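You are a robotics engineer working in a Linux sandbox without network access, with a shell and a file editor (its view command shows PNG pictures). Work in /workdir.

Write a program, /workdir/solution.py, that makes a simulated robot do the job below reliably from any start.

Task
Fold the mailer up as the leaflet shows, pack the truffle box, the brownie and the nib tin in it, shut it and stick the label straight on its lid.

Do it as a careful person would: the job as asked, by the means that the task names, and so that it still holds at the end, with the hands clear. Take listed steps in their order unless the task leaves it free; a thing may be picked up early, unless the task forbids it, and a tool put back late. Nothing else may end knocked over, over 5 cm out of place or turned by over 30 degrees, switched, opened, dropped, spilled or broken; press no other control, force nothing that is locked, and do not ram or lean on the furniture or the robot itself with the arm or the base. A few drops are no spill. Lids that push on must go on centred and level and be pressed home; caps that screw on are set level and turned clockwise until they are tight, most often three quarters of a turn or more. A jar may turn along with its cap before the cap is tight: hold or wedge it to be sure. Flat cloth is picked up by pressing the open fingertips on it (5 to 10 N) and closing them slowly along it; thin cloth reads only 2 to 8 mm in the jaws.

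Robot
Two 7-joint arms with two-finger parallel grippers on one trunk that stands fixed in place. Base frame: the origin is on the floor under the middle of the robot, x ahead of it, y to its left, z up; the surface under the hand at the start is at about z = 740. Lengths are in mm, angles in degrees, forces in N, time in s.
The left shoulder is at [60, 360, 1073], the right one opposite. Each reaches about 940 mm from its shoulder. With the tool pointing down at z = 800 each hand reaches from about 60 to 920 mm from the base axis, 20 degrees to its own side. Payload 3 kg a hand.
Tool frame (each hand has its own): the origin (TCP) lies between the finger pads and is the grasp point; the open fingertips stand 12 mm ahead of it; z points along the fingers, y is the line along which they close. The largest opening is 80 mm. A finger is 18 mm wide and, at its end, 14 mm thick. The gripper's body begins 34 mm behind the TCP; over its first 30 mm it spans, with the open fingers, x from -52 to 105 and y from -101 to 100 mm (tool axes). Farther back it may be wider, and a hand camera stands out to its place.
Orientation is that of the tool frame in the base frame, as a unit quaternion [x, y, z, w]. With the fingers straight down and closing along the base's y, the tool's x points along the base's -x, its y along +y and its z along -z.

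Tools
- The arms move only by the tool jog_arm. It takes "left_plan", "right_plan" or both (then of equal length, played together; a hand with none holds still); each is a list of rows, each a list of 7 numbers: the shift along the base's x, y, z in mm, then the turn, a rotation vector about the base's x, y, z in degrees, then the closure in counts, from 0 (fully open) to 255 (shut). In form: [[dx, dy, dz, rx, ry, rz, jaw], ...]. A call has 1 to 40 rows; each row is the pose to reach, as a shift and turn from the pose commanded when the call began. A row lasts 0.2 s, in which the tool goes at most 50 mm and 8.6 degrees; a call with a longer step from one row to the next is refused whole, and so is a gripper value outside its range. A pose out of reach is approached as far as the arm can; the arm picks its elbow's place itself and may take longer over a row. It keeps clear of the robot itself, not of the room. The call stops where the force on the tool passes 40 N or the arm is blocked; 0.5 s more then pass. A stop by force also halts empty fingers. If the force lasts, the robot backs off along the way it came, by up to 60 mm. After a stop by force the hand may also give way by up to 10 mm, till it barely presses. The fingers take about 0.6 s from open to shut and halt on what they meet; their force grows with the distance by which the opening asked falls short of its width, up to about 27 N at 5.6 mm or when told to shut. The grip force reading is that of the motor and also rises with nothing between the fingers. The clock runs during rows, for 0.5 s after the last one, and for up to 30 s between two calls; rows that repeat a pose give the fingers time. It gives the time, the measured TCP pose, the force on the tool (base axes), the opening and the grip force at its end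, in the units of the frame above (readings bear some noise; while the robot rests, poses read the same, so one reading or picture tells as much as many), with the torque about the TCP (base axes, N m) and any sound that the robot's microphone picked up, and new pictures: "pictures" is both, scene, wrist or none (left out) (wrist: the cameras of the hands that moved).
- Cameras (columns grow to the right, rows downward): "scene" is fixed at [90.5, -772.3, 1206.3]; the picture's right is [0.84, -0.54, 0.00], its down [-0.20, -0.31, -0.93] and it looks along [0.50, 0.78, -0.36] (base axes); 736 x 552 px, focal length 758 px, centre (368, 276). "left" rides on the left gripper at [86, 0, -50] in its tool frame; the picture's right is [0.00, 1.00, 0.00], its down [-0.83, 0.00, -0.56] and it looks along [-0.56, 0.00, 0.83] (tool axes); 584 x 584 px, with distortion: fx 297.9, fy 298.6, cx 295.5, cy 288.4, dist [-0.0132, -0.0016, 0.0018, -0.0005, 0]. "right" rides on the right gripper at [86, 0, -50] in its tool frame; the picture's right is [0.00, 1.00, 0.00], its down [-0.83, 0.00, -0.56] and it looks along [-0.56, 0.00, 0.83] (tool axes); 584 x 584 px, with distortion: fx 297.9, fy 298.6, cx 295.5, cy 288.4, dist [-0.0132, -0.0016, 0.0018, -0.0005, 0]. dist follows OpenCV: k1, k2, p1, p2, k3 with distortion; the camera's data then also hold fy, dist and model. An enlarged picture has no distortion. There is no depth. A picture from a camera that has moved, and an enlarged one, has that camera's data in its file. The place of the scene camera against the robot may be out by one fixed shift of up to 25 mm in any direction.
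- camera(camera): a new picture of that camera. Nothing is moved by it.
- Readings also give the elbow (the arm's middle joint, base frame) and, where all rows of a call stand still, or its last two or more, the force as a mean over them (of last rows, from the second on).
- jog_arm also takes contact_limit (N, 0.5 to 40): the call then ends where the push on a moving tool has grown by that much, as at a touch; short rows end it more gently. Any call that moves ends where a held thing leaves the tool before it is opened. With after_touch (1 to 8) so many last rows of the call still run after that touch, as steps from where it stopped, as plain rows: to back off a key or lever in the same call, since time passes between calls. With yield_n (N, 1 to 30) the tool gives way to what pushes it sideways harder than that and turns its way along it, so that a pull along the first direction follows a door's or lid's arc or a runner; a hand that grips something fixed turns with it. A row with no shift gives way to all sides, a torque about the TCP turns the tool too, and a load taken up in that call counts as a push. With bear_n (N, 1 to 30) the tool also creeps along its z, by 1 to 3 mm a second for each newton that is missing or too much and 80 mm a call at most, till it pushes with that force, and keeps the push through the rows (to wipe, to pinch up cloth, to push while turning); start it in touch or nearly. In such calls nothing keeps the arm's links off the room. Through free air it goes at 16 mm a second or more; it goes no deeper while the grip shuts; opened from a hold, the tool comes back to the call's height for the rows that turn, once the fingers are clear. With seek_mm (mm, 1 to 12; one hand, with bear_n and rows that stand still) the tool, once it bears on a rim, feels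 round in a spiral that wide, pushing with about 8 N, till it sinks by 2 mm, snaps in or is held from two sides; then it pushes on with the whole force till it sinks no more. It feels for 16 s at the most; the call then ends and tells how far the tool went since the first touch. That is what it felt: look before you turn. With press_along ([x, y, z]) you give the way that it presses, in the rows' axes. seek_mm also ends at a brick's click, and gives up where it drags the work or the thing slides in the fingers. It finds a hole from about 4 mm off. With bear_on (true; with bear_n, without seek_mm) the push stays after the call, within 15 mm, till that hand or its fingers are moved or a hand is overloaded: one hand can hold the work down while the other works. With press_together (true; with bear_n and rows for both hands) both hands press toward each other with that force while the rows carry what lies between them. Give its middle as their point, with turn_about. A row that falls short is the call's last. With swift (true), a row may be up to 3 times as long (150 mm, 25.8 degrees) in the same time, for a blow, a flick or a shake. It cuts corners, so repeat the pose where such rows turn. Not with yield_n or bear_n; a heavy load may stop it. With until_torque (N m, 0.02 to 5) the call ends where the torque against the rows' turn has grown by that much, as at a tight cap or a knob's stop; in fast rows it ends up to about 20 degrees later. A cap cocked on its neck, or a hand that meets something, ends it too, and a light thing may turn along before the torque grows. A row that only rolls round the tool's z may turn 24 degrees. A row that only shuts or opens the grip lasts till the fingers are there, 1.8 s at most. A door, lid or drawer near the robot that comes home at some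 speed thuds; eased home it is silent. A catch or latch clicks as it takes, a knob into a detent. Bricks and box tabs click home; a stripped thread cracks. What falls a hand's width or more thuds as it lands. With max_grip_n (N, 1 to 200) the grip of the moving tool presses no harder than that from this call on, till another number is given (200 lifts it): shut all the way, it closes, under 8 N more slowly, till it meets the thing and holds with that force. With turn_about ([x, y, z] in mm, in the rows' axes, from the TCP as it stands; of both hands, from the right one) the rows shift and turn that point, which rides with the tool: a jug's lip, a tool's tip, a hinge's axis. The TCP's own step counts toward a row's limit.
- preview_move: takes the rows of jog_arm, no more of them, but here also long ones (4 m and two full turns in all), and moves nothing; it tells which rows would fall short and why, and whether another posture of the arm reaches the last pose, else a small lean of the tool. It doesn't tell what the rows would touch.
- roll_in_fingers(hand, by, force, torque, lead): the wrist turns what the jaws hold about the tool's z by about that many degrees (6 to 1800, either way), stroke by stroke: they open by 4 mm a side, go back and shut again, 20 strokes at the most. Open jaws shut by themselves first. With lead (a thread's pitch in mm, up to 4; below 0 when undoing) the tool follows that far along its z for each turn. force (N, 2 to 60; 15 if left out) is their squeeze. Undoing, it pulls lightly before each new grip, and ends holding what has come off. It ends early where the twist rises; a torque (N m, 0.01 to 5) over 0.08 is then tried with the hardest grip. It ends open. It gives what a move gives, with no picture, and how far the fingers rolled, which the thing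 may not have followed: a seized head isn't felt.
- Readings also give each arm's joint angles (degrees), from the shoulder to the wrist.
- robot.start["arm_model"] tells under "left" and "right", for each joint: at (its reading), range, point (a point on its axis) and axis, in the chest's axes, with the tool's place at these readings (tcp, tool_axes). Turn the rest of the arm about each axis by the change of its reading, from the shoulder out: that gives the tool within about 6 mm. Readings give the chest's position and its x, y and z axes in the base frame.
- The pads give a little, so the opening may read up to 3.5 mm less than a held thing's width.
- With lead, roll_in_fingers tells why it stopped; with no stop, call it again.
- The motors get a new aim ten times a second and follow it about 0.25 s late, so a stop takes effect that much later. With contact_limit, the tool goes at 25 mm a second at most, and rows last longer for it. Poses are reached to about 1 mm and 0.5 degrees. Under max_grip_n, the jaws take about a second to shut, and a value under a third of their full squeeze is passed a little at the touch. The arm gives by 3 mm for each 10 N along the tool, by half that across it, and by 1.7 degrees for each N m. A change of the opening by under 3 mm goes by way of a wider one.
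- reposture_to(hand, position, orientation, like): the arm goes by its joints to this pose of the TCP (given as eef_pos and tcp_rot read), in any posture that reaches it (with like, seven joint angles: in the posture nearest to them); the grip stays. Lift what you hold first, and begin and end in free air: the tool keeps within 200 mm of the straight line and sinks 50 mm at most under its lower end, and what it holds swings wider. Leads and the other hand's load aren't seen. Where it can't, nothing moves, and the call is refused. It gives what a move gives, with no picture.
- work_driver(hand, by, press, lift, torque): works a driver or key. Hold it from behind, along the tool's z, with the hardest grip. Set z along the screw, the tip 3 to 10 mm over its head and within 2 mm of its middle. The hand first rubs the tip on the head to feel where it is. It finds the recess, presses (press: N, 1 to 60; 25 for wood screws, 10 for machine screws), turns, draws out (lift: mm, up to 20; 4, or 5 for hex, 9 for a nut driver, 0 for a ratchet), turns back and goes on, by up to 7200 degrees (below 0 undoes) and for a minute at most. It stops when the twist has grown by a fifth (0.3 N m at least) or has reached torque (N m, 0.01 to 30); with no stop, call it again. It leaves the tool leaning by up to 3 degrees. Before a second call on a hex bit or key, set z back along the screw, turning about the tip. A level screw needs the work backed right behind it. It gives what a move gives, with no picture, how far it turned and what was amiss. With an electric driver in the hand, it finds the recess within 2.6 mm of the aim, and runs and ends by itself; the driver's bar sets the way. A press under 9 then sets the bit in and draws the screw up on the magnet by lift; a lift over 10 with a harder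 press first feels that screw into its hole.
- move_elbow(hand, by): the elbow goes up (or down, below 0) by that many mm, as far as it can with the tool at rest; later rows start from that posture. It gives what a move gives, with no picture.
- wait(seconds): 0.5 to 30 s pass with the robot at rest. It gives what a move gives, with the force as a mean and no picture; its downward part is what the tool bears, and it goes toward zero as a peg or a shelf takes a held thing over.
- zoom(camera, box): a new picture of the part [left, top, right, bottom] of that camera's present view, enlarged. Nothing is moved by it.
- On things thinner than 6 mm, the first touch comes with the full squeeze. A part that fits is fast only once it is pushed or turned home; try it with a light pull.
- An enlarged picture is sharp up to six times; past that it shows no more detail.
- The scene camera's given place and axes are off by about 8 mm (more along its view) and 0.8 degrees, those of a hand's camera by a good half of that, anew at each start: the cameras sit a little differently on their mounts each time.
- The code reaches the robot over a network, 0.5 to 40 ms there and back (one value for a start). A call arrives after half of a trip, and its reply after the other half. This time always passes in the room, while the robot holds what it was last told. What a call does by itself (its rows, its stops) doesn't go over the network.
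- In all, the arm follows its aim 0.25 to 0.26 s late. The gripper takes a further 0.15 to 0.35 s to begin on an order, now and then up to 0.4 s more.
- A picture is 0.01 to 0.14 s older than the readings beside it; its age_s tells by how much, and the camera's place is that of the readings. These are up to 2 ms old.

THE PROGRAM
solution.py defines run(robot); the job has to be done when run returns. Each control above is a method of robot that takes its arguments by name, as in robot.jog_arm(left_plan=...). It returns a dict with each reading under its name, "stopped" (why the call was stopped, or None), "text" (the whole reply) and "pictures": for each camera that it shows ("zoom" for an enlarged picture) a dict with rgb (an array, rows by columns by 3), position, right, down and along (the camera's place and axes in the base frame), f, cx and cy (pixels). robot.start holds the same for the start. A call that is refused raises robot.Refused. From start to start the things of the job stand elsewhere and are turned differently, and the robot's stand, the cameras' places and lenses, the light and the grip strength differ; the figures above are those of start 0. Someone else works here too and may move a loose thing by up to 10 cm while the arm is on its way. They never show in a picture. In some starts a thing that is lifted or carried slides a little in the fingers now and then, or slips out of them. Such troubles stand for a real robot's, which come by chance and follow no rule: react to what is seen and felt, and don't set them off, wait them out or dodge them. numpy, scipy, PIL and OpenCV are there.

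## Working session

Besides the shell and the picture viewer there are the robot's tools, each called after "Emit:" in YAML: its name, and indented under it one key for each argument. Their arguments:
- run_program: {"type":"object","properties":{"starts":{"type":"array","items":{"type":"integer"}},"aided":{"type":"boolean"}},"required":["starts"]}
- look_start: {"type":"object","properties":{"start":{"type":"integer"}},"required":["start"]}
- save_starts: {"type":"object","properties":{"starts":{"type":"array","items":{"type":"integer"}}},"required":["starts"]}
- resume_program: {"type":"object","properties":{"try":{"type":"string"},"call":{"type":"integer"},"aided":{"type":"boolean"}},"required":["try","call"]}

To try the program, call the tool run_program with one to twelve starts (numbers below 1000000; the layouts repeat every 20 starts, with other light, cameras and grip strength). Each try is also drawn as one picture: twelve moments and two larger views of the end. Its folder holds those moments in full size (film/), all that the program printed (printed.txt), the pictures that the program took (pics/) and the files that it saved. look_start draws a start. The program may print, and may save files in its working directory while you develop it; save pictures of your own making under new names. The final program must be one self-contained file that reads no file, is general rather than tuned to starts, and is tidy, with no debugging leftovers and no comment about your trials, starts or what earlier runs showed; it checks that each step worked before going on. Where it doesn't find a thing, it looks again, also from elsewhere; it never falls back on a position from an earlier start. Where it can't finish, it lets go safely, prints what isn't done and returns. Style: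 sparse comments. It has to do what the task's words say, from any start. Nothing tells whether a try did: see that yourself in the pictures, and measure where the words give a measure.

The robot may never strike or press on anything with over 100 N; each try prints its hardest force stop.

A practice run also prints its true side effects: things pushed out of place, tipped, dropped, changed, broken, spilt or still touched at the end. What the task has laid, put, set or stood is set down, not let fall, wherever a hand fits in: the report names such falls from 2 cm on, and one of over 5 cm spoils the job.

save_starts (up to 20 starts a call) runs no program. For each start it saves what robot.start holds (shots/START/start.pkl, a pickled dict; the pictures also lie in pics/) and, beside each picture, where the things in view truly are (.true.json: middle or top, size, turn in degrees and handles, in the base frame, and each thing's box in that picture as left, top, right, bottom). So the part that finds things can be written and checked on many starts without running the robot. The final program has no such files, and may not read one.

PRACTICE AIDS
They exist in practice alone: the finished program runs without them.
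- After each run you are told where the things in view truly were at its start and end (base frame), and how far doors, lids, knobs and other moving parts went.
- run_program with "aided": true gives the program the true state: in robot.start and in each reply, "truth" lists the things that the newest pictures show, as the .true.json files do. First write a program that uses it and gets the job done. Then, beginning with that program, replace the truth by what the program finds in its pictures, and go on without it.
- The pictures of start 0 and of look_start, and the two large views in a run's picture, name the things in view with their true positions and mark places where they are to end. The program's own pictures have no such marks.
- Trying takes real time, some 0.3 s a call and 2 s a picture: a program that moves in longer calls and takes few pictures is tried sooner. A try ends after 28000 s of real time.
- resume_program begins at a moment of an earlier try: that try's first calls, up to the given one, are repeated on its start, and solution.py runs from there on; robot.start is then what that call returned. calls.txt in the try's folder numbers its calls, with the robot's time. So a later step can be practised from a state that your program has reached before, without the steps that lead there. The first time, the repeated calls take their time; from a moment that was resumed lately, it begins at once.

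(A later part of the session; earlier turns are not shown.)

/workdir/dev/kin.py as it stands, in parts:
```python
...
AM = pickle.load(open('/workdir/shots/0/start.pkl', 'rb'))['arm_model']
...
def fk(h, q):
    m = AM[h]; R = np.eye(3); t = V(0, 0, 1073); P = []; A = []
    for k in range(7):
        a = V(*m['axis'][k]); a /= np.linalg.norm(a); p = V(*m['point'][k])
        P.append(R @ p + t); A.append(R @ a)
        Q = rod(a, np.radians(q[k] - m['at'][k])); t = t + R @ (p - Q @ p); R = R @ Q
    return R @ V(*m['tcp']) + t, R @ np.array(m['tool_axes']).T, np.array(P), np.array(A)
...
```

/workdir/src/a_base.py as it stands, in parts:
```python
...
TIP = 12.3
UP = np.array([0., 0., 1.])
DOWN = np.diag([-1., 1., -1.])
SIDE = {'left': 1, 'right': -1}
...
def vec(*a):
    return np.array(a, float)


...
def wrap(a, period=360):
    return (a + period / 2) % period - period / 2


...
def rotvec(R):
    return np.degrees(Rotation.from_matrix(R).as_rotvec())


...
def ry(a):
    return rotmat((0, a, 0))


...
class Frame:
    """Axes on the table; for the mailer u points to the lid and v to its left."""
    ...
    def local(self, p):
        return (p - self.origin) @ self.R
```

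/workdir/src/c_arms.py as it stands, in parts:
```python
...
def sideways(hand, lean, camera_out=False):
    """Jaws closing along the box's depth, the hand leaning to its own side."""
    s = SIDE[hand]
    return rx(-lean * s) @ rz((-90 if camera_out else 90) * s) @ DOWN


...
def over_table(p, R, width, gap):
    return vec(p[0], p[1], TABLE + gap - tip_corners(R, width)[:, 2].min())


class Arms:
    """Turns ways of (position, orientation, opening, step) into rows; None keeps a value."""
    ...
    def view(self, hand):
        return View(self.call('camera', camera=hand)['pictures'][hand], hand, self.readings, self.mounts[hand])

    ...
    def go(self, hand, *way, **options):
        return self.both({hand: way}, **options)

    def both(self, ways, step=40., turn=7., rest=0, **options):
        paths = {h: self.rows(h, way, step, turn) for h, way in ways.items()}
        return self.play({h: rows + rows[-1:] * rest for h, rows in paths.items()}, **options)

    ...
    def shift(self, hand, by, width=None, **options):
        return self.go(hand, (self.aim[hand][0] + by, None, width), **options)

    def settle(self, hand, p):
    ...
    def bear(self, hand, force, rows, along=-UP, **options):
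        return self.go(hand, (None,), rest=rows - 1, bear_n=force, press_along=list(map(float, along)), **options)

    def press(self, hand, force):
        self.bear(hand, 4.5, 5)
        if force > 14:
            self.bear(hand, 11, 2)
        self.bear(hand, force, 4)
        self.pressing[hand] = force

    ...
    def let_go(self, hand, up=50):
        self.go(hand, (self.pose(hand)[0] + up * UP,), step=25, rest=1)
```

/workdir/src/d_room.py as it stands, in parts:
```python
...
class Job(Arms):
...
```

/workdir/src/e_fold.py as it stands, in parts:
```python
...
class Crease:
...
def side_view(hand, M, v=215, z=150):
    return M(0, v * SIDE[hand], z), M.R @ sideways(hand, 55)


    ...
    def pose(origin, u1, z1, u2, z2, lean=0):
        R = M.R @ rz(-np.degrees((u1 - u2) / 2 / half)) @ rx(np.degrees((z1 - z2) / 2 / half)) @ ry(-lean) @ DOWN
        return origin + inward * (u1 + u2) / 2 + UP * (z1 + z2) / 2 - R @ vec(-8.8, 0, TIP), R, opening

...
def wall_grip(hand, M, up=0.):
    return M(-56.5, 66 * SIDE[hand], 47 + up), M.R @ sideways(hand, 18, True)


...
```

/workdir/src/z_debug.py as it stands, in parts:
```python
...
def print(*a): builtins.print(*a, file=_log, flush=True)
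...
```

View /workdir/runs/047_start124/film.png

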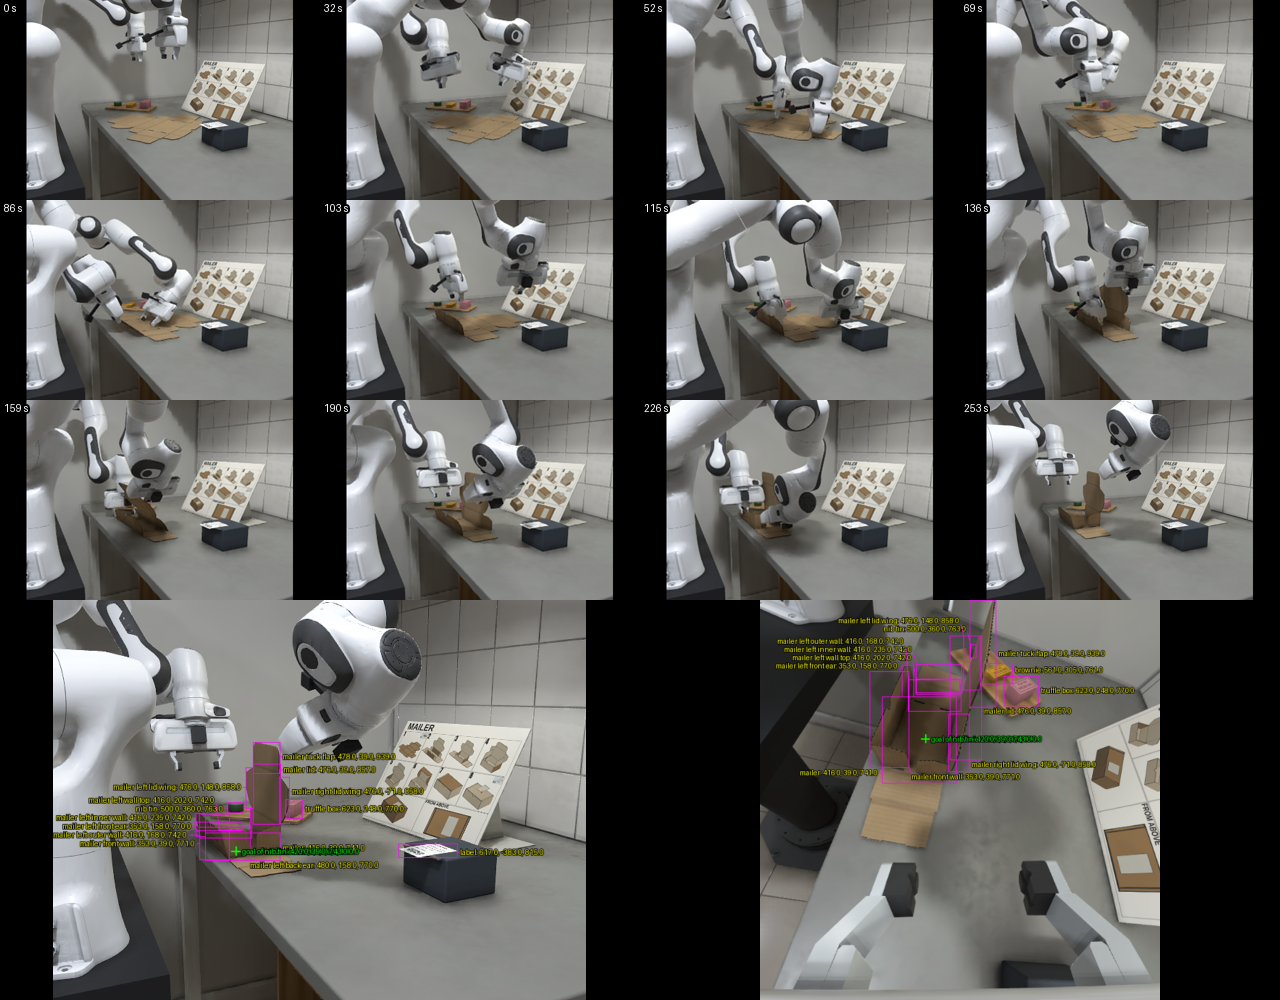

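```bash
cd /workdir/dev; python3 -c "
import kin, numpy as np
for h,q in [('left',[-110,21,128,170,2,17,-73]),('left',[-126,40,146,168,-9,37,-54]),('left',[-126,30,122,174,-18,23,-69]),('left',[40,-6,-1,163,20,20,-75]),('left',[33,-6,3,160,10,24,-69]),('right',[-73,-55,70,174,90,108,25]),('right',[-125,56,97,174,-35,33,83]),('right',[128,-36,-123,143,53,25,20])]:
    t,R,P,A=kin.fk(h,q); print(h,q,'tcp',t,'elbow',P[3],'j5',P[4],'j6',P[5],'j7',P[6])
print(kin.AM['left']['range'])
"; sed -n '/^\[2[5-9]\]/,/^\[4[0-2]\]/p' ../runs/047_start120/log.txt | cut -c1-150; sed -n '/^\[4[0-9]\]/p' ../runs/047_start132/log.txt | cut -c1-150; ls ../runs/047_start120 | head -8;  sed -n 30,38p ../runs/047_start120/calls.txt | cut -c1-200
```

```text
left [-110, 21, 128, 170, 2, 17, -73] tcp [367. 193. 891.] elbow [  99.  444. 1386.] j5 [ 282.  282. 1079.] j6 [ 282.  282. 1079.] j7 [366. 224. 986.]
left [-126, 40, 146, 168, -9, 37, -54] tcp [359. 185. 991.] elbow [   9.  509. 1359.] j5 [ 277.  293. 1170.] j6 [ 277.  293. 1170.] j7 [ 355.  216. 1086.]
left [-126, 30, 122, 174, -18, 23, -69] tcp [361. 275. 890.] elbow [  46.  498. 1369.] j5 [ 273.  363. 1078.] j6 [ 273.  363. 1078.] j7 [359. 307. 985.]
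left [40, -6, -1, 163, 20, 20, -75] tcp [352. 128. 872.] elbow [  98.  330. 1396.] j5 [ 274.  187. 1075.] j6 [ 274.  187. 1075.] j7 [354. 142. 971.]
left [33, -6, 3, 160, 10, 24, -69] tcp [373. 133. 883.] elbow [  99.  330. 1396.] j5 [ 296.  189. 1087.] j6 [ 296.  189. 1087.] j7 [374. 141. 983.]
right [-73, -55, 70, 174, 90, 108, 25] tcp [ 314. -264.  914.] elbow [  63. -105. 1277.] j5 [ 269. -387. 1097.] j6 [ 269. -387. 1097.] j7 [ 308. -347.  971.]
right [-125, 56, 97, 174, -35, 33, 83] tcp [ 356. -282.  917.] elbow [ -20. -617. 1258.] j5 [ 262. -426. 1062.] j6 [ 262. -426. 1062.] j7 [ 351. -343.  996.]
right [128, -36, -123, 143, 53, 25, 20] tcp [ 492. -211.  813.] elbow [ 251. -493. 1302.] j5 [ 435. -323.  999.] j6 [ 435. -323.  999.] j7 [ 491. -287.  878.]
[[-164.0, 164.0], [-99.0, 99.0], [-164.0, 164.0], [6.0, 174.0], [-164.0, 164.0], [-33.0, 179.0], [-209.0, 119.0]]
[26] fold_front+7 l
[27] fold_front+7 lF=[0 1 4]
[28] fold_front+7 lF=[-2 2 10]
[29] fold_front+7 lF=[-3 4 18]
 fit mailer fold_front+8 0.86/131 [366. -16. -4.] err[-0.8 1. -0.3]
[31] lift_front+14 r
[32] lift_front+15 r
[33] lift_front+16 rF=[-4 0 0]
[34] lift_front+16 rF=[-6 1 0]
[35] lift_front+21 rF=[-6 1 1] Fro=6
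[36] lift_front+21 r Fro=0 maile[371 -17 741 -5 0] !!STOP stopped in row 3 (left hand): the force on the tool passed its limit at 40 N (the readings a
[37] lift_front+21 lF=[-2 1 7]
[38] lift_front+21 lF=[-2 2 10]
[39] lift_front+21 lF=[-3 4 18]
[40] lift_front+21 r
[40] lift_front+14 r
[41] lift_front+15 r
[42] lift_front+16 rF=[-3 0 2]
[43] lift_front+16 rF=[-5 -1 4]
[44] lift_front+21 rF=[-10 -1 2]
[45] lift_front+21 rF=[-6 0 -2] Fro=11 maile[409 -14 742 2 0]
[46] lift_front+21 rF=[-1 -2 2] Fro=-0 !!STOP stopped in row 3 (right hand): the force on the tool passed its limit at 40 N (the readings are from aft
[47] fold_front+15 r
calls.txt
f003_mai.pkl
f012_mai.pkl
f015_mai.pkl
f021_mai.pkl
f025_mai.pkl
f030_mai.pkl
f043_mai.pkl
30 51.1 s camera
31 52.6 s jog_arm
32 53.5 s jog_arm
33 55.2 s jog_arm
34 56.1 s jog_arm
35 57.6 s jog_arm
36 58.6 s jog_arm
37 60.1 s jog_arm
38 61.0 s jog_arm
```

```bash
cd /workdir; cat src/a_base.py src/b_vision.py src/c_arms.py src/d_room.py src/e_fold.py > solution.py; cat >> solution.py <<'E'

def run(robot):
    np.set_printoptions(precision=1, suppress=True, linewidth=220)
    b = Job(robot); log = open('log.txt', 'w')
    def P(*a): print(*a, file=log, flush=True)
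    def prev(h, *poses):
        p0, R0 = b.aim[h]
        t = robot.preview_move(**{h + '_plan': [[*map(float, p - p0), *map(float, rotvec(R @ R0.T)), 0] for p, R in poses]})['text']
        return t
    def st(): return [(b.pose(h)[0].round(1), np.round(b.readings[h + '_joint angles'])) for h in SIDE]
    M = Frame(372, -19, -5)
    b.both({'left': [(M(-20, 200, 150), M.R @ sideways('left', 0, True), 76)], 'right': [(M(40, -260, 200), M.R @ DOWN), side_view('right', M, 240, 170)]}, rest=1)
    P(st())
    R = wall_grip('left', M)[1]
    P(prev('left', (M(-60, 84, 130), R)))
    P(prev('left', (M(-56, 66, 47), R)))
    P(prev('left', (M(-30, 84, 130), R)))
    P(prev('left', (M(0, 84, 130), R)))
    P(prev('right', (M(-40, -240, 160), b.aim['right'][1])))
    for x in (60, 30, 0, -20, -40, -60):
        try: b.go('left', (M(x, 84, 130), R), rest=1)
        except Failed as e: P('F', e)
        P(x, M(x, 84, 130), st())
    P(b.readings['text'][:1500])
    for x0 in (480, 370):
        M = Frame(x0, 0, 0)
        b.both({'left': [(M(60, 200, 200), M.R @ ry(30) @ DOWN, 80)], 'right': [(M(-80, -200, 200), M.R @ DOWN, 39)]})
        b.both({'left': [(M(33, 0, 75), M.R @ ry(48) @ DOWN)], 'right': [(M(-150, 0, 72),)]}, rest=2)
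        P(st())
        for u, z, lean in ((-130, 72, 0), (-124, 75, 0), (-120, 85, 6), (-116, 95, 20), (-105, 110, 28), (-90, 120, 28), (-60, 125, 28), (-35, 105, 28)):
            try: b.go('right', (M(u, 0, z), M.R @ ry(-lean) @ DOWN), rest=2)
            except Failed as e: P('F', e)
            P(u, z, lean, (b.pose('right')[0] - M(u, 0, z)).round(1), st())
        b.go('right', (M(-140, 0, 120),))
E
```

```text
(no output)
```

Emit:
run_program:
  starts: [0]
  aided: true

```text
start 0: the program ran to its end; ended at 45 s after 34 calls; force stops 0; side effects: none; picture: runs/048_start0/film.png
truly, at the start (base frame, mm): mailer middle [365.0, -91.0, 741.0], turned -89.0 degrees; truffle box middle [608.0, 319.0, 770.0], turned -20.0 degrees; mailer inside top [369.0, -91.0, 743.0], turned -89.0 degrees; brownie middle [687.0, 290.0, 761.0], turned -17.0 degrees; nib tin middle [765.0, 262.0, 763.0], turned 70.0 degrees; label middle [544.0, -389.0, 815.0], turned -118.0 degrees; mailer leaflet middle [797.0, -147.0, 873.0], turned -86.0 degrees; small beech board middle [687.0, 290.0, 746.0], turned 70.0 degrees; label feeder middle [582.0, -409.0, 777.0], turned -118.0 degrees; mailer right lid wing middle [540.0, -197.0, 741.0], turned to 0.0 degrees (shut 90.0, open 0.0); mailer tuck flap middle [619.0, -86.0, 741.0], turned to -0.0 degrees (shut 90.0, open 0.0); mailer left inner wall middle [361.0, 105.0, 741.0], turned to 0.0 degrees (shut 90.0, open 0.0); mailer lid middle [537.0, -88.0, 741.0], turned to -0.0 degrees (shut 90.0, open 0.0); mailer right back ear middle [453.0, -209.0, 741.0], turned to 0.0 degrees (shut 90.0, open 0.0); mailer left wall top middle [362.0, 72.0, 741.0], turned to 0.0 degrees (shut 90.0, open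 0.0); mailer left back ear middle [448.0, 30.0, 741.0], turned to 0.0 degrees (shut 90.0, open 0.0)
truly, at the end (base frame, mm): mailer middle [365.0, -91.0, 741.0], turned -89.0 degrees; truffle box middle [608.0, 319.0, 770.0], turned -20.0 degrees; mailer inside top [369.0, -91.0, 743.0], turned -89.0 degrees; brownie middle [687.0, 290.0, 761.0], turned -17.0 degrees; nib tin middle [765.0, 262.0, 763.0], turned 70.0 degrees; label middle [544.0, -389.0, 815.0], turned -118.0 degrees; mailer left outer wall middle [362.0, 38.0, 741.0], turned to -0.0 degrees (shut 90.0, open 0.0); mailer left back ear middle [448.0, 30.0, 741.0], turned to 0.0 degrees (shut 90.0, open 0.0); mailer left wall top middle [362.0, 72.0, 741.0], turned to 0.0 degrees (shut 90.0, open 0.0); mailer back wall middle [452.0, -89.0, 741.0], turned to -0.0 degrees (shut 90.0, open 0.0); mailer left front ear middle [277.0, 27.0, 741.0], turned to -0.0 degrees (shut 90.0, open 0.0); mailer left inner wall middle [361.0, 105.0, 741.0], turned to 0.0 degrees (shut 90.0, open 0.0); mailer left lid wing middle [536.0, 22.0, 741.0], turned to 0.0 degrees (shut 90.0, open 0.0); mailer front wall middle [278.0, -93.0, 741.0], turned to 0.0 degrees (shut 90.0, open 0.0); mailer lid middle [537.0, -88.0, 741.0], turned to -0.0 degrees (shut 90.0, open 0.0); mailer right back ear middle [453.0, -209.0, 741.0], turned to 0.0 degrees (shut 90.0, open 0.0)
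truly, parts that move: mailer right lid wing turns from 90 (shut) to 0 (open) degrees: 0 at the start, 0 to 0 on the way, 0 at the end; mailer tuck flap turns from 90 (shut) to 0 (open) degrees: -0 at the start, -0 to -0 on the way, -0 at the end; mailer left inner wall turns from 90 (shut) to 0 (open) degrees: 0 at the start, 0 to 0 on the way, 0 at the end; mailer lid turns from 90 (shut) to 0 (open) degrees: -0 at the start, -0 to -0 on the way, -0 at the end; mailer right back ear turns from 90 (shut) to 0 (open) degrees: 0 at the start, 0 to 0 on the way, 0 at the end; mailer left wall top turns from 90 (shut) to 0 (open) degrees: 0 at the start, 0 to 0 on the way, 0 at the end; mailer left back ear turns from 90 (shut) to 0 (open) degrees: 0 at the start, 0 to 0 on the way, 0 at the end; mailer right wall top turns from 90 (shut) to 0 (open) degrees: 0 at the start, 0 to 0 on the way, 0 at the end
```

```bash
cd /workdir; sed 's/array//g; s/  */ /g' runs/048_start0/log.txt | cut -c1-420
```

```text
[(([368.6, 182.4, 888.8]), ([ 26., -11., 5., 164., 2., 28., -66.])), (([ 351.3, -257.6, 909.7]), ([ 18., -17., -23., 170., 69., 53., 33.]))]
every row is in reach
every row is in reach
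every row is in reach
every row is in reach
right hand would fall short: row 1 (row 1: joint 4 at its end (1 is at the shoulder); short by 18.0 mm and 0.0 degrees; another posture of the arm reaches the last pose)
60 [439.1 59.5 870. ] [(([440.4, 59.4, 870.4]), ([ 32., 9., 6., 144., 40., 22., -94.])), (([ 351.1, -257.6, 909.7]), ([ 18., -17., -23., 170., 69., 53., 33.]))]
30 [409.2 62.1 870. ] [(([409.1, 62.1, 871.7]), ([ 33., 5., 8., 149., 43., 20., -94.])), (([ 351.1, -257.3, 909.6]), ([ 18., -17., -23., 170., 69., 53., 33.]))]
0 [379.3 64.7 870. ] [(([379.7, 64.9, 872.2]), ([ 34., 2., 10., 153., 46., 19., -94.])), (([ 351.3, -257.5, 909.6]), ([ 18., -17., -23., 170., 69., 53., 33.]))]
-20 [359.4 66.4 870. ] [(([359.6, 65.1, 871.7]), ([ 35., 1., 12., 156., 49., 18., -95.])), (([ 351.2, -257.4, 909.7]), ([ 18., -17., -23., 170., 69., 53., 33.]))]
-40 [339.5 68.2 870. ] [(([340.5, 68.2, 871.1]), ([ 36., -1., 13., 158., 52., 17., -95.])), (([ 351.3, -257.5, 909.6]), ([ 18., -17., -23., 170., 69., 53., 33.]))]
-60 [319.5 69.9 870. ] [(([320.9, 70.5, 871. ]), ([ 38., -3., 14., 161., 55., 16., -96.])), (([ 351.3, -257.5, 909.6]), ([ 18., -17., -23., 170., 69., 53., 33.]))]
clock: 12.5
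left_eef_pos: [320.9, 70.5, 871.0]
left_tcp_rot: [0.728, 0.668, -0.115, 0.106]
left_contact_force: [-0.4, -1.0, -0.6]
left_wrist_torque: [0.04, 0.02, 0.04]
left_grip_width: 76.0
left_grip_force: 0.1
left_joint angles: [37.7, -3.4, 14.1, 160.7, 55.1, 15.9, -95.5]
left_elbow: [95.2, 306.7, 1395.5]
right_eef_pos: [351.3, -257.5, 909.6]
right_tcp_rot: [0.654, 0.599, 0.339, -0.314]
right_contact_force: [-0.1, -0.6, 0.0]
right_wrist_torque: [-0.01, 0.0, -0.02]
right_grip_width: 79.9
right_grip_force: 0.2
right_joint angles: [17.9, -17.1, -23.3, 170.1, 69.1, 53.0, 33.1]
right_elbow: [49.1, -400.0, 1397.0]
left joints allow a turn about the tool's z of: [110.0, -210.0]
chest position: [0.1, -0.0, 1073.0]
chest axes: [[1.0, 0.0, -0.0001], [0.0, 1.0, 0.0001], [0.0001, -0.0001, 1.0]]
[(([512. , 0.6, 814.4]), ([26., 52., 6., 80., 18., 91., 25.])), (([329.5, 2.2, 813.1]), ([ 30., 16., 21., 146., -17., 20., 66.]))]
-130 72 0 [ 1. -0. 1.1] [(([511.9, 0.6, 814.2]), ([26., 52., 6., 80., 18., 91., 25.])), (([351. , -0. , 813.1]), ([ 28., 18., 20., 144., -17., 21., 63.]))]
-124 75 0 [0.9 0.6 0.6] [(([511.9, 0.6, 814.2]), ([26., 52., 6., 80., 18., 91., 25.])), (([356.9, 0.6, 815.6]), ([ 28., 18., 20., 143., -16., 22., 62.]))]
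-120 85 6 [ 0.6 -0.2 0.5] [(([511.9, 0.6, 814.2]), ([26., 52., 6., 80., 18., 91., 25.])), (([360.6, -0.2, 825.5]), ([ 34., 15., 14., 144., -26., 19., 72.]))]
-116 95 20 [ 1.1 -0.4 0. ] [(([511.9, 0.6, 814.2]), ([26., 52., 6., 80., 18., 91., 25.])), (([365.1, -0.4, 835. ]), ([ 49., 13., -2., 144., -60., 16., 104.]))]
-105 110 28 [ 0.3 -0.8 0.1] [(([511.9, 0.6, 814.2]), ([26., 52., 6., 80., 18., 91., 25.])), (([375.3, -0.8, 850.1]), ([ 53., 12., -5., 144., -75., 20., 119.]))]
-90 120 28 [-0.7 -1.5 0. ] [(([511.9, 0.6, 814.3]), ([26., 52., 6., 80., 18., 91., 25.])), (([389.3, -1.5, 860. ]), ([ 52., 11., -5., 143., -72., 20., 115.]))]
-60 125 28 [-0.8 -2.6 -1.9] [(([512. , 0.7, 814.3]), ([26., 52., 6., 80., 18., 91., 25.])), (([419.2, -2.6, 863.1]), ([ 53., 13., -10., 140., -70., 18., 110.]))]
-35 105 28 [ 0.2 -0.8 -2.6] [(([511.9, 0.5, 814.2]), ([26., 52., 6., 80., 18., 91., 25.])), (([445.2, -0.8, 842.4]), ([ 52., 18., -11., 136., -72., 15., 111.]))]
[(([402.2, 1.4, 812.9]), ([ 30., 37., 7., 107., 23., 78., 24.])), (([217.8, 1.2, 812.7]), ([ 93., 10., -23., 156., 16., 15., 55.]))]
-130 72 0 [-1.8 0. 0. ] [(([402.2, 1.3, 812.9]), ([ 30., 37., 7., 107., 23., 78., 24.])), (([238.2, 0. , 812. ]), ([ 93., 12., -26., 155., 19., 16., 50.]))]
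-124 75 0 [-1.8 -0.1 0.1] [(([402.2, 1.4, 812.9]), ([ 30., 37., 7., 107., 23., 78., 24.])), (([244.2, -0.1, 815.1]), ([ 93., 11., -26., 154., 18., 16., 50.]))]
-120 85 6 [-0.1 -1.2 0.1] [(([402.2, 1.4, 812.9]), ([ 30., 37., 7., 107., 23., 78., 24.])), (([249.9, -1.2, 825.1]), ([102., 10., -37., 156., 2., 13., 64.]))]
-116 95 20 [0. 0.4 0.6] [(([402.2, 1.4, 812.9]), ([ 30., 37., 7., 107., 23., 78., 24.])), (([254. , 0.4, 835.6]), ([133., 16., -67., 158., -25., 9., 93.]))]
-105 110 28 [0.2 1. 0. ] [(([402.1, 1.4, 813. ]), ([ 30., 37., 7., 107., 23., 78., 24.])), (([265.2, 1. , 850. ]), ([146., 23., -78., 158., -28., 8., 98.]))]
-90 120 28 [-0.5 0.2 0.2] [(([402.3, 1.3, 813. ]), ([ 30., 37., 7., 107., 23., 78., 24.])), (([279.5, 0.2, 860.2]), ([147., 22., -81., 158., -29., 9., 96.]))]
-60 125 28 [ 0. -0.2 -0.1] [(([402.1, 1.3, 812.9]), ([ 30., 37., 7., 107., 23., 78., 24.])), (([310. , -0.2, 864.9]), ([139., 21., -79., 156., -29., 8., 92.]))]
-35 105 28 [0.1 0.6 1.9] [(([402.2, 1.3, 813. ]), ([ 30., 37., 7., 107., 23., 78., 24.])), (([335.1, 0.6, 846.9]), ([125., 24., -68., 153., -28., 4., 90.]))]
```

```bash
cd /workdir/runs; for s in 119 124 133; do echo "## $s"; sed -n '/=== fold the front/,/=== raise/p' 047_start$s/log.txt | grep -v "fold_front+7 \|fit" | sed 's/!!STOP stopped in \(row [0-9]* ([a-z]*\).*/STOP \1/; s/lift_front/L/' | tr '\n' ';' | cut -c1-2300; echo; done; grep -n "def front_lift" -A42 ../dev/steps.py | head -70
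```

```text
## 119
=== fold the front wall call 21 t=39;[22] fold_front+2 l r;[23] fold_front+3 l r;[31] L+14 r;[32] L+15 r;[33] L+15 r;[34] L+16 rF=[-3 0 1];[35] L+16 rF=[-6 0 2];[36] L+21 r STOP row 2 (left;[37] L+21 lF=[-1 0 4];[38] L+21 lF=[-2 2 11];[39] L+21 lF=[-3 2 19];[40] L+21 rF=[-7 -3 0] maile[486 13 741 4 0];[41] L+21 r;[42] fold_front+15 r;[45] fold_front+20 r;[47] L+14 r;[48] L+15 r;[49] L+15 r;[50] L+15 r;[51] L+16 rF=[-4 -1 0];[52] L+16 rF=[-8 -1 2];[53] L+21 rF=[-8 -1 -1] Fro=5 maile[489 13 741 4 0];[54] L+21 rF=[-6 -3 -3] Fro=15;[55] L+21 rF=[-5 -2 -1] Fro=29;[56] L+21 rF=[-6 -1 -2] Fro=43;[57] L+21 rF=[-1 1 -2] Fro=54;[60] fold_front+25 rF=[-6 -2 2] Fro=140 lfEar=-10 rfEar=-10;[61] fold_front+27 r Fro=76 lfEar=-1 rfEar=-1;[62] fold_front+29 l;=== raise the lid call 62 t=94;

## 124
=== fold the front wall call 39 t=66;[40] fold_front+2 l r;[41] fold_front+3 l r;[49] L+14 r;[50] L+15 r;[51] L+16 rF=[-4 1 0];[52] L+16 rF=[-6 1 1];[53] L+21 rF=[-8 -1 2] Fro=5;[54] L+21 rF=[-6 -3 -2] Fro=12 maile[486 -37 743 4 1];[55] L+21 rF=[-5 -3 -3] Fro=23;[56] L+21 rF=[-4 0 -2] Fro=39;[57] L+21 rF=[-3 -1 -3] Fro=50;[60] fold_front+25 rF=[-6 0 3] Fro=142 lfEar=-15 rfEar=-15;[61] fold_front+27 r Fro=77 lfEar=-0 rfEar=-0;[62] fold_front+29 l;=== raise the lid call 62 t=98;

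## 133
=== fold the front wall call 54 t=98;[55] fold_front+2 l r;[56] fold_front+3 l r;[64] L+14 r;[65] L+15 r;[66] L+16 rF=[-3 0 1];[67] L+16 rF=[-6 0 2];[68] L+21 rF=[-8 0 1] Fro=5;[69] L+21 rF=[-2 2 0] Fro=-0 maile[468 -48 742 -1 0] STOP row 3 (left;[70] L+21 lF=[-1 1 6];[71] L+21 lF=[-2 2 11];[72] L+21 lF=[-5 4 20];[73] L+21 r;[74] fold_front+15 r;[77] fold_front+20 r;[79] L+14 r;[80] L+15 r;[81] L+15 r;[82] L+16 rF=[-3 1 0];[83] L+16 r STOP row 2 (left;[84] L+16 lF=[-1 2 6];[85] L+16 lF=[-3 2 10];[86] L+16 lF=[-3 4 20];[87] L+16 rF=[-4 0 0];[88] L+21 rF=[-8 -1 2] maile[471 -49 741 -1 0];[89] L+21 rF=[-2 2 1] maile[474 -49 742 -1 0] STOP row 3 (left;[90] L+21 lF=[0 0 3];[91] L+21 lF=[-3 2 11];[92] L+21 lF=[-3 3 18];[93] L+21 r;[94] fold_front+15 r;[97] fold_front+20 r;[99] L+14 r;[100] L+15 r;[101] L+16 rF=[-4 0 0];[102] L+16 rF=[-6 0 0];[103] L+21 rF=[-7 0 2];[104] L+21 rF=[-5 -1 -2] Fro=12 maile[478 -50 742 0 0];[105] L+21 r Fro=2 maile[481 -50 741 0 0];[106] fold_front+15 r;[109] fold_front+20 r;[111] L+14 r;[112] L+15 r;[113] L+15 rF=[-1 0 3];[114] L+16 rF=[-3 1 5];[115] L+16 rF=[-2 1 5];[116] L+21 rF=[-8 1 6] Fro=7;[117] L+21 rF=[-7 -1 -2] Fro=16;[118] L+21 rF=[-4 -1 -2] Fro=28;[119] L+21 rF=[-2 0 -3] Fro=42;[120] L+21 rF=[-1 0 -3] Fro=54;[123] fold_front+25 rF=[-6 0 3] Fro=139 lfEar=-9 rfEar=-9;[124] fold_front+27 r Fro=76 lfEar=-1 rfEar=-1;[125] fold_front+29 l;=== raise the lid call 125 t=177;
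```

```bash
cd /workdir; cat > dev/exp_head.py <<'E'

np.set_printoptions(precision=1, suppress=True, linewidth=220)
_log = open('log.txt', 'w'); T = {}
def P(*a): print(*a, file=_log, flush=True)
_c0 = Arms.call
def _c(b, name, **k):
    r = _c0(b, name, **k)
    for t in r.get('truth') or (): T[t['name']] = t
    if r.get('stopped'): P('   STOP', r['stopped'][:60])
    return r
Arms.call = _c
def TM(): return Frame(*T['mailer']['centre'][:2], wrap(T['mailer']['yaw'] + 90))
E
cat src/a_base.py src/b_vision.py src/c_arms.py src/d_room.py src/e_fold.py dev/exp_head.py > solution.py; cat >> solution.py <<'E'
def run(robot):
    b = Job(robot)
    for t in robot.start['truth']: T[t['name']] = t
    M = TM()
    b.both({'left': [(M(60, 150, 150), M.R @ ry(30) @ DOWN, 80)], 'right': [(M(-120, -130, 150), M.R @ DOWN, 39)]})
    b.both({'left': [(M(33, 0, 110), M.R @ ry(48) @ DOWN)], 'right': [(M(-145, 0, 90),)]}, rest=1)
    b.view('right'); b.view('left')
    for lean, force, u in ((48, 19.5, 33), (40, 19.5, 40), (32, 19.5, 45), (48, 12, 33), (40, 27, 40)):
        M = TM(); P('== lean', lean, force)
        R = M.R @ ry(lean) @ DOWN; q = over_table(M(u, 0, 0), R, 80, 3)
        b.go('left', (q + 40 * UP, R, 80), (q + 4 * UP, None, None, 20)); b.press('left', force)
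        p = M(-121.5, 0, .4) - M.R @ DOWN @ vec(-8.8, 0, TIP)
        b.go('right', (p + 30 * UP, M.R @ DOWN, 39), (p + 2.5 * UP, None, None, 15)); b.settle('right', p)
        b.pressing = {}
        for k in range(8):
            ok = b.bear('right', 4 if k == 0 else 8, 6 if k == 0 else 2, M.R[:, 0])
            P(k, 'L', M.local(b.pose('left')[0]), b.force('left') @ M.R, np.round(b.readings['left_wrist_torque'], 1), 'R', M.local(b.pose('right')[0])[[0, 2]], b.force('right') @ M.R, 'M', M.local(vec(*T['mailer']['centre'])))
            if not ok: break
        b.go('right', (M(-145, 0, 30),)); b.let_go('left', 40)
        if TM().origin[0] > 520:
            b.go('right', (M(-145, 0, 90),)); M = TM(); b.box.state[:3] = *M.origin[:2], M.yaw
            R = M.R @ ry(40) @ DOWN; q = over_table(M(33, 0, 0), R, 80, 3)
            b.go('left', (q + 40 * UP, R, 80), (q + 4 * UP, None, None, 20)); b.bear('left', 7, 5); b.shift('left', vec(-30, 0, 0), step=10); b.let_go('left', 40)
E
```

```text
(no output)
```

Emit:
run_program:
  starts: [19]
  aided: true

```text
start 19: the program crashed; ended at 77 s after 71 calls; force stops 2, the hardest at 40 N; side effects: post box is still touched; picture: runs/049_start19/film.png
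truly, at the start (base frame, mm): mailer middle [503.0, 12.0, 741.0], turned -96.0 degrees; truffle box middle [825.0, 437.0, 770.0], turned -135.0 degrees; mailer inside top [507.0, 11.0, 743.0], turned -96.0 degrees; brownie middle [765.0, 377.0, 761.0], turned -132.0 degrees; nib tin middle [706.0, 319.0, 763.0], turned -45.0 degrees; label middle [711.0, -360.0, 815.0], turned -76.0 degrees; mailer right outer wall middle [489.0, -116.0, 741.0], turned to -0.0 degrees (shut 90.0, open 0.0); mailer right wall top middle [485.0, -150.0, 741.0], turned to 0.0 degrees (shut 90.0, open 0.0); mailer right front ear middle [405.0, -98.0, 741.0], turned to -0.0 degrees (shut 90.0, open 0.0); mailer right back ear middle [575.0, -117.0, 741.0], turned to 0.0 degrees (shut 90.0, open 0.0); mailer right inner wall middle [481.0, -183.0, 741.0], turned to 0.0 degrees (shut 90.0, open 0.0); mailer front wall middle [417.0, 21.0, 741.0], turned to 0.0 degrees (shut 90.0, open 0.0); mailer back wall middle [590.0, 2.0, 741.0], turned to -0.0 degrees (shut 90.0, open 0.0); mailer left inner wall middle [524.0, 207.0, 741.0], turned to 0.0 degrees (shut 90.0, open 0.0); mailer left wall top middle [521.0, 174.0, 741.0], turned to 0.0 degrees (shut 90.0, open 0.0); mailer right lid wing middle [663.0, -116.0, 741.0], turned to 0.0 degrees (shut 90.0, open 0.0)
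truly, at the end (base frame, mm): mailer middle [513.0, 9.0, 741.0], turned -96.0 degrees; truffle box middle [825.0, 437.0, 770.0], turned -135.0 degrees; mailer inside top [517.0, 9.0, 743.0], turned -96.0 degrees; nib tin middle [706.0, 319.0, 763.0], turned -45.0 degrees; label middle [711.0, -360.0, 815.0], turned -76.0 degrees; mailer front wall middle [427.0, 19.0, 742.0], turned to 0.6 degrees (shut 90.0, open 0.0); mailer back wall middle [600.0, 0.0, 741.0], turned to 0.0 degrees (shut 90.0, open 0.0); mailer right front ear middle [415.0, -101.0, 742.0], turned to 0.0 degrees (shut 90.0, open 0.0); mailer left back ear middle [611.0, 120.0, 741.0], turned to 0.0 degrees (shut 90.0, open 0.0); mailer left front ear middle [441.0, 138.0, 742.0], turned to 0.1 degrees (shut 90.0, open 0.0); mailer right back ear middle [585.0, -119.0, 742.0], turned to 0.0 degrees (shut 90.0, open 0.0); mailer lid middle [684.0, -9.0, 741.0], turned to 0.0 degrees (shut 90.0, open 0.0); mailer left outer wall middle [527.0, 138.0, 742.0], turned to 0.1 degrees (shut 90.0, open 0.0); mailer right outer wall middle [499.0, -119.0, 742.0], turned to 0.0 degrees (shut 90.0, open 0.0); mailer left wall top middle [530.0, 171.0, 742.0], turned to -0.0 degrees (shut 90.0, open 0.0); mailer right wall top middle [496.0, -153.0, 742.0], turned to -0.0 degrees (shut 90.0, open 0.0)
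truly, parts that move: mailer right outer wall turns from 90 (shut) to 0 (open) degrees: -0 at the start, -0 to 0.1 on the way, 0 at the end; mailer right wall top turns from 90 (shut) to 0 (open) degrees: 0 at the start, 0 to 0 on the way, -0 at the end; mailer right front ear turns from 90 (shut) to 0 (open) degrees: -0 at the start, -0 to -0 on the way, 0 at the end; mailer right back ear turns from 90 (shut) to 0 (open) degrees: 0 at the start, 0 to 0 on the way, 0 at the end; mailer right inner wall turns from 90 (shut) to 0 (open) degrees: 0 at the start, 0 to 0 on the way, 0 at the end; mailer front wall turns from 90 (shut) to 0 (open) degrees: 0 at the start, 0 to 0.6 on the way, 0.6 at the end; mailer back wall turns from 90 (shut) to 0 (open) degrees: -0 at the start, -0 to 0.1 on the way, 0 at the end; mailer left inner wall turns from 90 (shut) to 0 (open) degrees: 0 at the start, 0 to 0 on the way, 0 at the end
Traceback (most recent call last):
  File "solution.py", line 1194, in run
    b.go('right', (p + 30 * UP, M.R @ DOWN, 39), (p + 2.5 * UP, None, None, 15)); b.settle('right', p)
                                                                                  ~~~~~~~~^^^^^^^^^^^^
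  File "solution.py", line 577, in settle
    self.go(hand, (p,), rest=1)
    ~~~~~~~^^^^^^^^^^^^^^^^^^^^
  File "solution.py", line 507, in go
    return self.both({hand: way}, **options)
           ~~~~~~~~~^^^^^^^^^^^^^^^^^^^^^^^^
  File "solution.py", line 511, in both
    return self.play({h: rows + rows[-1:] * rest for h, rows in paths.items()}, **options)
           ~~~~~~~~~^^^^^^^^^^^^^^^^^^^^^^^^^^^^^^^^^^^^^^^^^^^^^^^^^^^^^^^^^^^^^^^^^^^^^^
  File "solution.py", line 545, in play
    raise Failed(stop)
<run_path>.Failed: stopped in row 2 (right hand): the force on the tool passed its limit at 40 N (the readings are from after the stop); the commanded pose is now the measured one
```

```bash
cd /workdir; sed 's/array//g; s/  */ /g; s/\[ /[/g' runs/049_start19/log.txt | cut -c1-220
```

```text
== lean 48 19.5
0 L [35.1 -0.9 17.5] [-2.6 1. 18.1] [0. 0.1 0. ] R [-126.1 12.4] [-5.1 -1.7 2.3] M [0. 0. 1.]
1 L [35.6 -1. 17.5] [-0.5 1.1 17.9] [0. 0. 0.] R [-125.4 12.3] [-7.4 -1.1 1.3] M [1. 0.1 1. ]
2 L [35.9 -0.8 17.7] [0.2 0.5 17.2] [0. 0.1 -0. ] R [-125. 12.4] [-9.2 -1.7 2.4] M [1. 0.1 1. ]
3 L [36. -0.7 17.7] [0. 0.5 17.3] [0. 0. -0.] R [-124.9 12.3] [-8. -0.1 1.9] M [1. 0.1 1. ]
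4 L [36. -0.7 17.7] [0.9 0.7 17. ] [0.1 0.1 -0. ] R [-124.9 12.3] [-7.4 0.3 1.3] M [1. 0.1 1. ]
5 L [36.1 -0.8 17.7] [0.5 2. 17. ] [-0. 0. 0.] R [-124.9 12.3] [-7.6 -1. 3.1] M [1. 0.1 1. ]
6 L [36.1 -0.8 17.7] [-0.5 2. 16.4] [0. 0.1 0. ] R [-124.8 12.5] [-8.7 -1. 2. ] M [1. 0.1 1. ]
7 L [36.1 -0.8 17.7] [1.3 2.6 16.7] [0. 0. -0.] R [-124.8 12.5] [-7.7 -0.9 1.4] M [1. 0.1 1. ]
== lean 40 19.5
0 L [40.3 -1.8 17.8] [-3.6 2.6 19.6] [0.1 0.1 0.1] R [-125.4 12.4] [-2.2 0.1 0.5] M [1.1 -0.9 1. ]
 STOP stopped in row 2 (left hand): the force on the tool passed i
1 L [40.6 -1.7 18.1] [0.1 0.1 1.3] [0. -0. -0.] R [-124.6 12.5] [0.3 0.7 -0.2] M [2.1 -0.8 1. ]
== lean 32 19.5
0 L [46.5 -1. 17.6] [-4.1 1.3 19.3] [0.1 0. 0. ] R [-124.5 12.5] [-3.3 -0.3 0.5] M [2.1 -0.8 1. ]
1 L [48.1 -1.3 17.7] [0.8 1.5 18. ] [0. -0. -0.] R [-122.9 12.4] [-6.9 -0.8 1.5] M [3.1 -0.7 1. ]
2 L [48.4 -1.2 17.7] [0.7 0.4 16.5] [0. -0. -0.] R [-122.6 12.4] [-8.4 0.2 1.6] M [3.1 -0.7 1. ]
3 L [48.4 -1.2 17.7] [1. -0.1 17.4] [0.1 -0. 0. ] R [-122.5 12.4] [-7.7 -0. 1.2] M [3.1 -0.7 1. ]
4 L [48.5 -1.2 17.7] [0.7 0.2 17.3] [0.1 -0. -0. ] R [-122.5 12.4] [-7.5 -0.9 1.8] M [3.1 -0.7 1. ]
5 L [48.5 -1.2 17.7] [1.5 1.2 17.8] [0.1 -0. -0. ] R [-122.5 12.4] [-8. -0.5 1.9] M [3.1 -0.7 1. ]
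6 L [48.5 -1.2 17.7] [1.2 -0.3 17.1] [0.1 -0.1 -0.1] R [-122.4 12.4] [-9.2 -0.9 1.3] M [3.1 -0.7 1. ]
7 L [48.6 -1.2 17.7] [0.7 1.3 17.4] [0. -0. -0.] R [-122.4 12.4] [-8.3 0. 2.8] M [4.1 -0.6 1. ]
== lean 48 12
0 L [33.6 -1.2 17.5] [-1.7 0.9 11.9] [0.1 0. 0. ] R [-125.2 12.4] [-3.3 -0.1 0.9] M [1. 0.1 1. ]
1 L [34.6 -1. 17.5] [1.9 -0.9 9.5] [0.1 0. -0. ] R [-124.4 12.5] [-5.2 -1.2 1.5] M [2. 0.2 1. ]
2 L [34.9 -0.9 17.5] [1.9 -0.2 9.2] [0.1 -0. -0. ] R [-123.5 12.3] [-6.6 -0.9 1.2] M [3. 0.3 1. ]
3 L [35.1 -0.8 17.6] [2.4 0.8 9.4] [0.1 -0. -0. ] R [-122.9 12.5] [-7.6 -0.7 0.7] M [3. 0.3 1. ]
4 L [35.1 -0.8 17.5] [2.8 -0.1 10.3] [0.1 -0. -0. ] R [-122.9 12.5] [-6.8 -0.6 2.1] M [3. 0.3 1. ]
5 L [35. -0.8 17.6] [3. 0.8 8.8] [0.1 0. -0. ] R [-122.7 12.5] [-8.3 -0.6 2.5] M [3. 0.3 1. ]
6 L [35. -0.8 17.6] [2.5 0.1 8.3] [0.1 -0. -0. ] R [-122.6 12.5] [-8.2 -1.2 2. ] M [4. 0.4 1. ]
7 L [35. -0.8 17.6] [3.8 -0. 9.8] [0.1 -0. -0. ] R [-122.6 12.5] [-7.2 -1.7 2. ] M [4. 0.4 1. ]
== lean 40 27
 STOP stopped in row 2 (right hand): the force on the tool passed 
```

```bash
cd /workdir; cat dev/mont.py; ls runs/047_start129/o0[5-7]*; python3 - <<'E'
import cv2, numpy as np, glob
fs = sorted(glob.glob('runs/047_start129/o06*'))[-2:] + sorted(glob.glob('runs/047_start119/o11*'))[:1]+ sorted(glob.glob('runs/047_start119/o14*'))[:3]
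print(fs)
ims=[cv2.resize(cv2.imread(f),(467,467),interpolation=cv2.INTER_AREA) for f in fs]
cv2.imwrite('pics/m1.png', np.vstack([np.hstack(ims[:3]), np.hstack(ims[3:6])]))
E
```

```text
import sys, cv2, numpy as np
out, cols, scale = sys.argv[1], int(sys.argv[2]), float(sys.argv[3])
ims = [cv2.resize(cv2.imread(f), None, fx=scale, fy=scale, interpolation=cv2.INTER_AREA) for f in sys.argv[4:]]
h = max(i.shape[0] for i in ims); w = max(i.shape[1] for i in ims)
rows = (len(ims) + cols - 1) // cols
M = np.zeros((rows * h, cols * w, 3), np.uint8)
for k, (i, f) in enumerate(zip(ims, sys.argv[4:])):
    y, x = k // cols * h, k % cols * w
    M[y:y + i.shape[0], x:x + i.shape[1]] = i
    cv2.putText(M, f.split('/')[-1][:-4], (x + 3, y + 14), 0, .45, (0, 255, 255), 1)
cv2.imwrite(out, M)
runs/047_start129/o052_l_mai.jpg
runs/047_start129/o053_r_mai.jpg
runs/047_start129/o055_r_mai.jpg
runs/047_start129/o066_l_mai.jpg
runs/047_start129/o067_r_mai.jpg
runs/047_start129/o072_l_mai.jpg
runs/047_start129/o073_r_mai.jpg
['runs/047_start129/o066_l_mai.jpg', 'runs/047_start129/o067_r_mai.jpg', 'runs/047_start119/o140_r_mai.jpg', 'runs/047_start119/o142_l_mai.jpg', 'runs/047_start119/o143_r_mai.jpg']Traceback (most recent call last):
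  File "<stdin>", line 5, in <module>
    return _nx.concatenate(arrs, 0, dtype=dtype, casting=casting)
           ~~~~~~~~~~~~~~~^^^^^^^^^^^^^^^^^^^^^^^^^^^^^^^^^^^^^^^
ValueError: all the input array dimensions except for the concatenation axis must match exactly, but along dimension 1, the array at index 0 has size 1401 and the array at index 1 has size 934
```

View /workdir/pics/m1.png

```text
The path /workdir/pics/m1.png does not exist. Please provide a valid path.
```

```bash
cd /workdir; python3 dev/mont.py pics/m1.png 3 .8 runs/047_start129/o066* runs/047_start129/o067* $(ls runs/047_start119/o1[0-2]* | head -1) runs/047_start119/o142* runs/047_start119/o143* runs/047_start119/o146*
```

```text
(no output)
```

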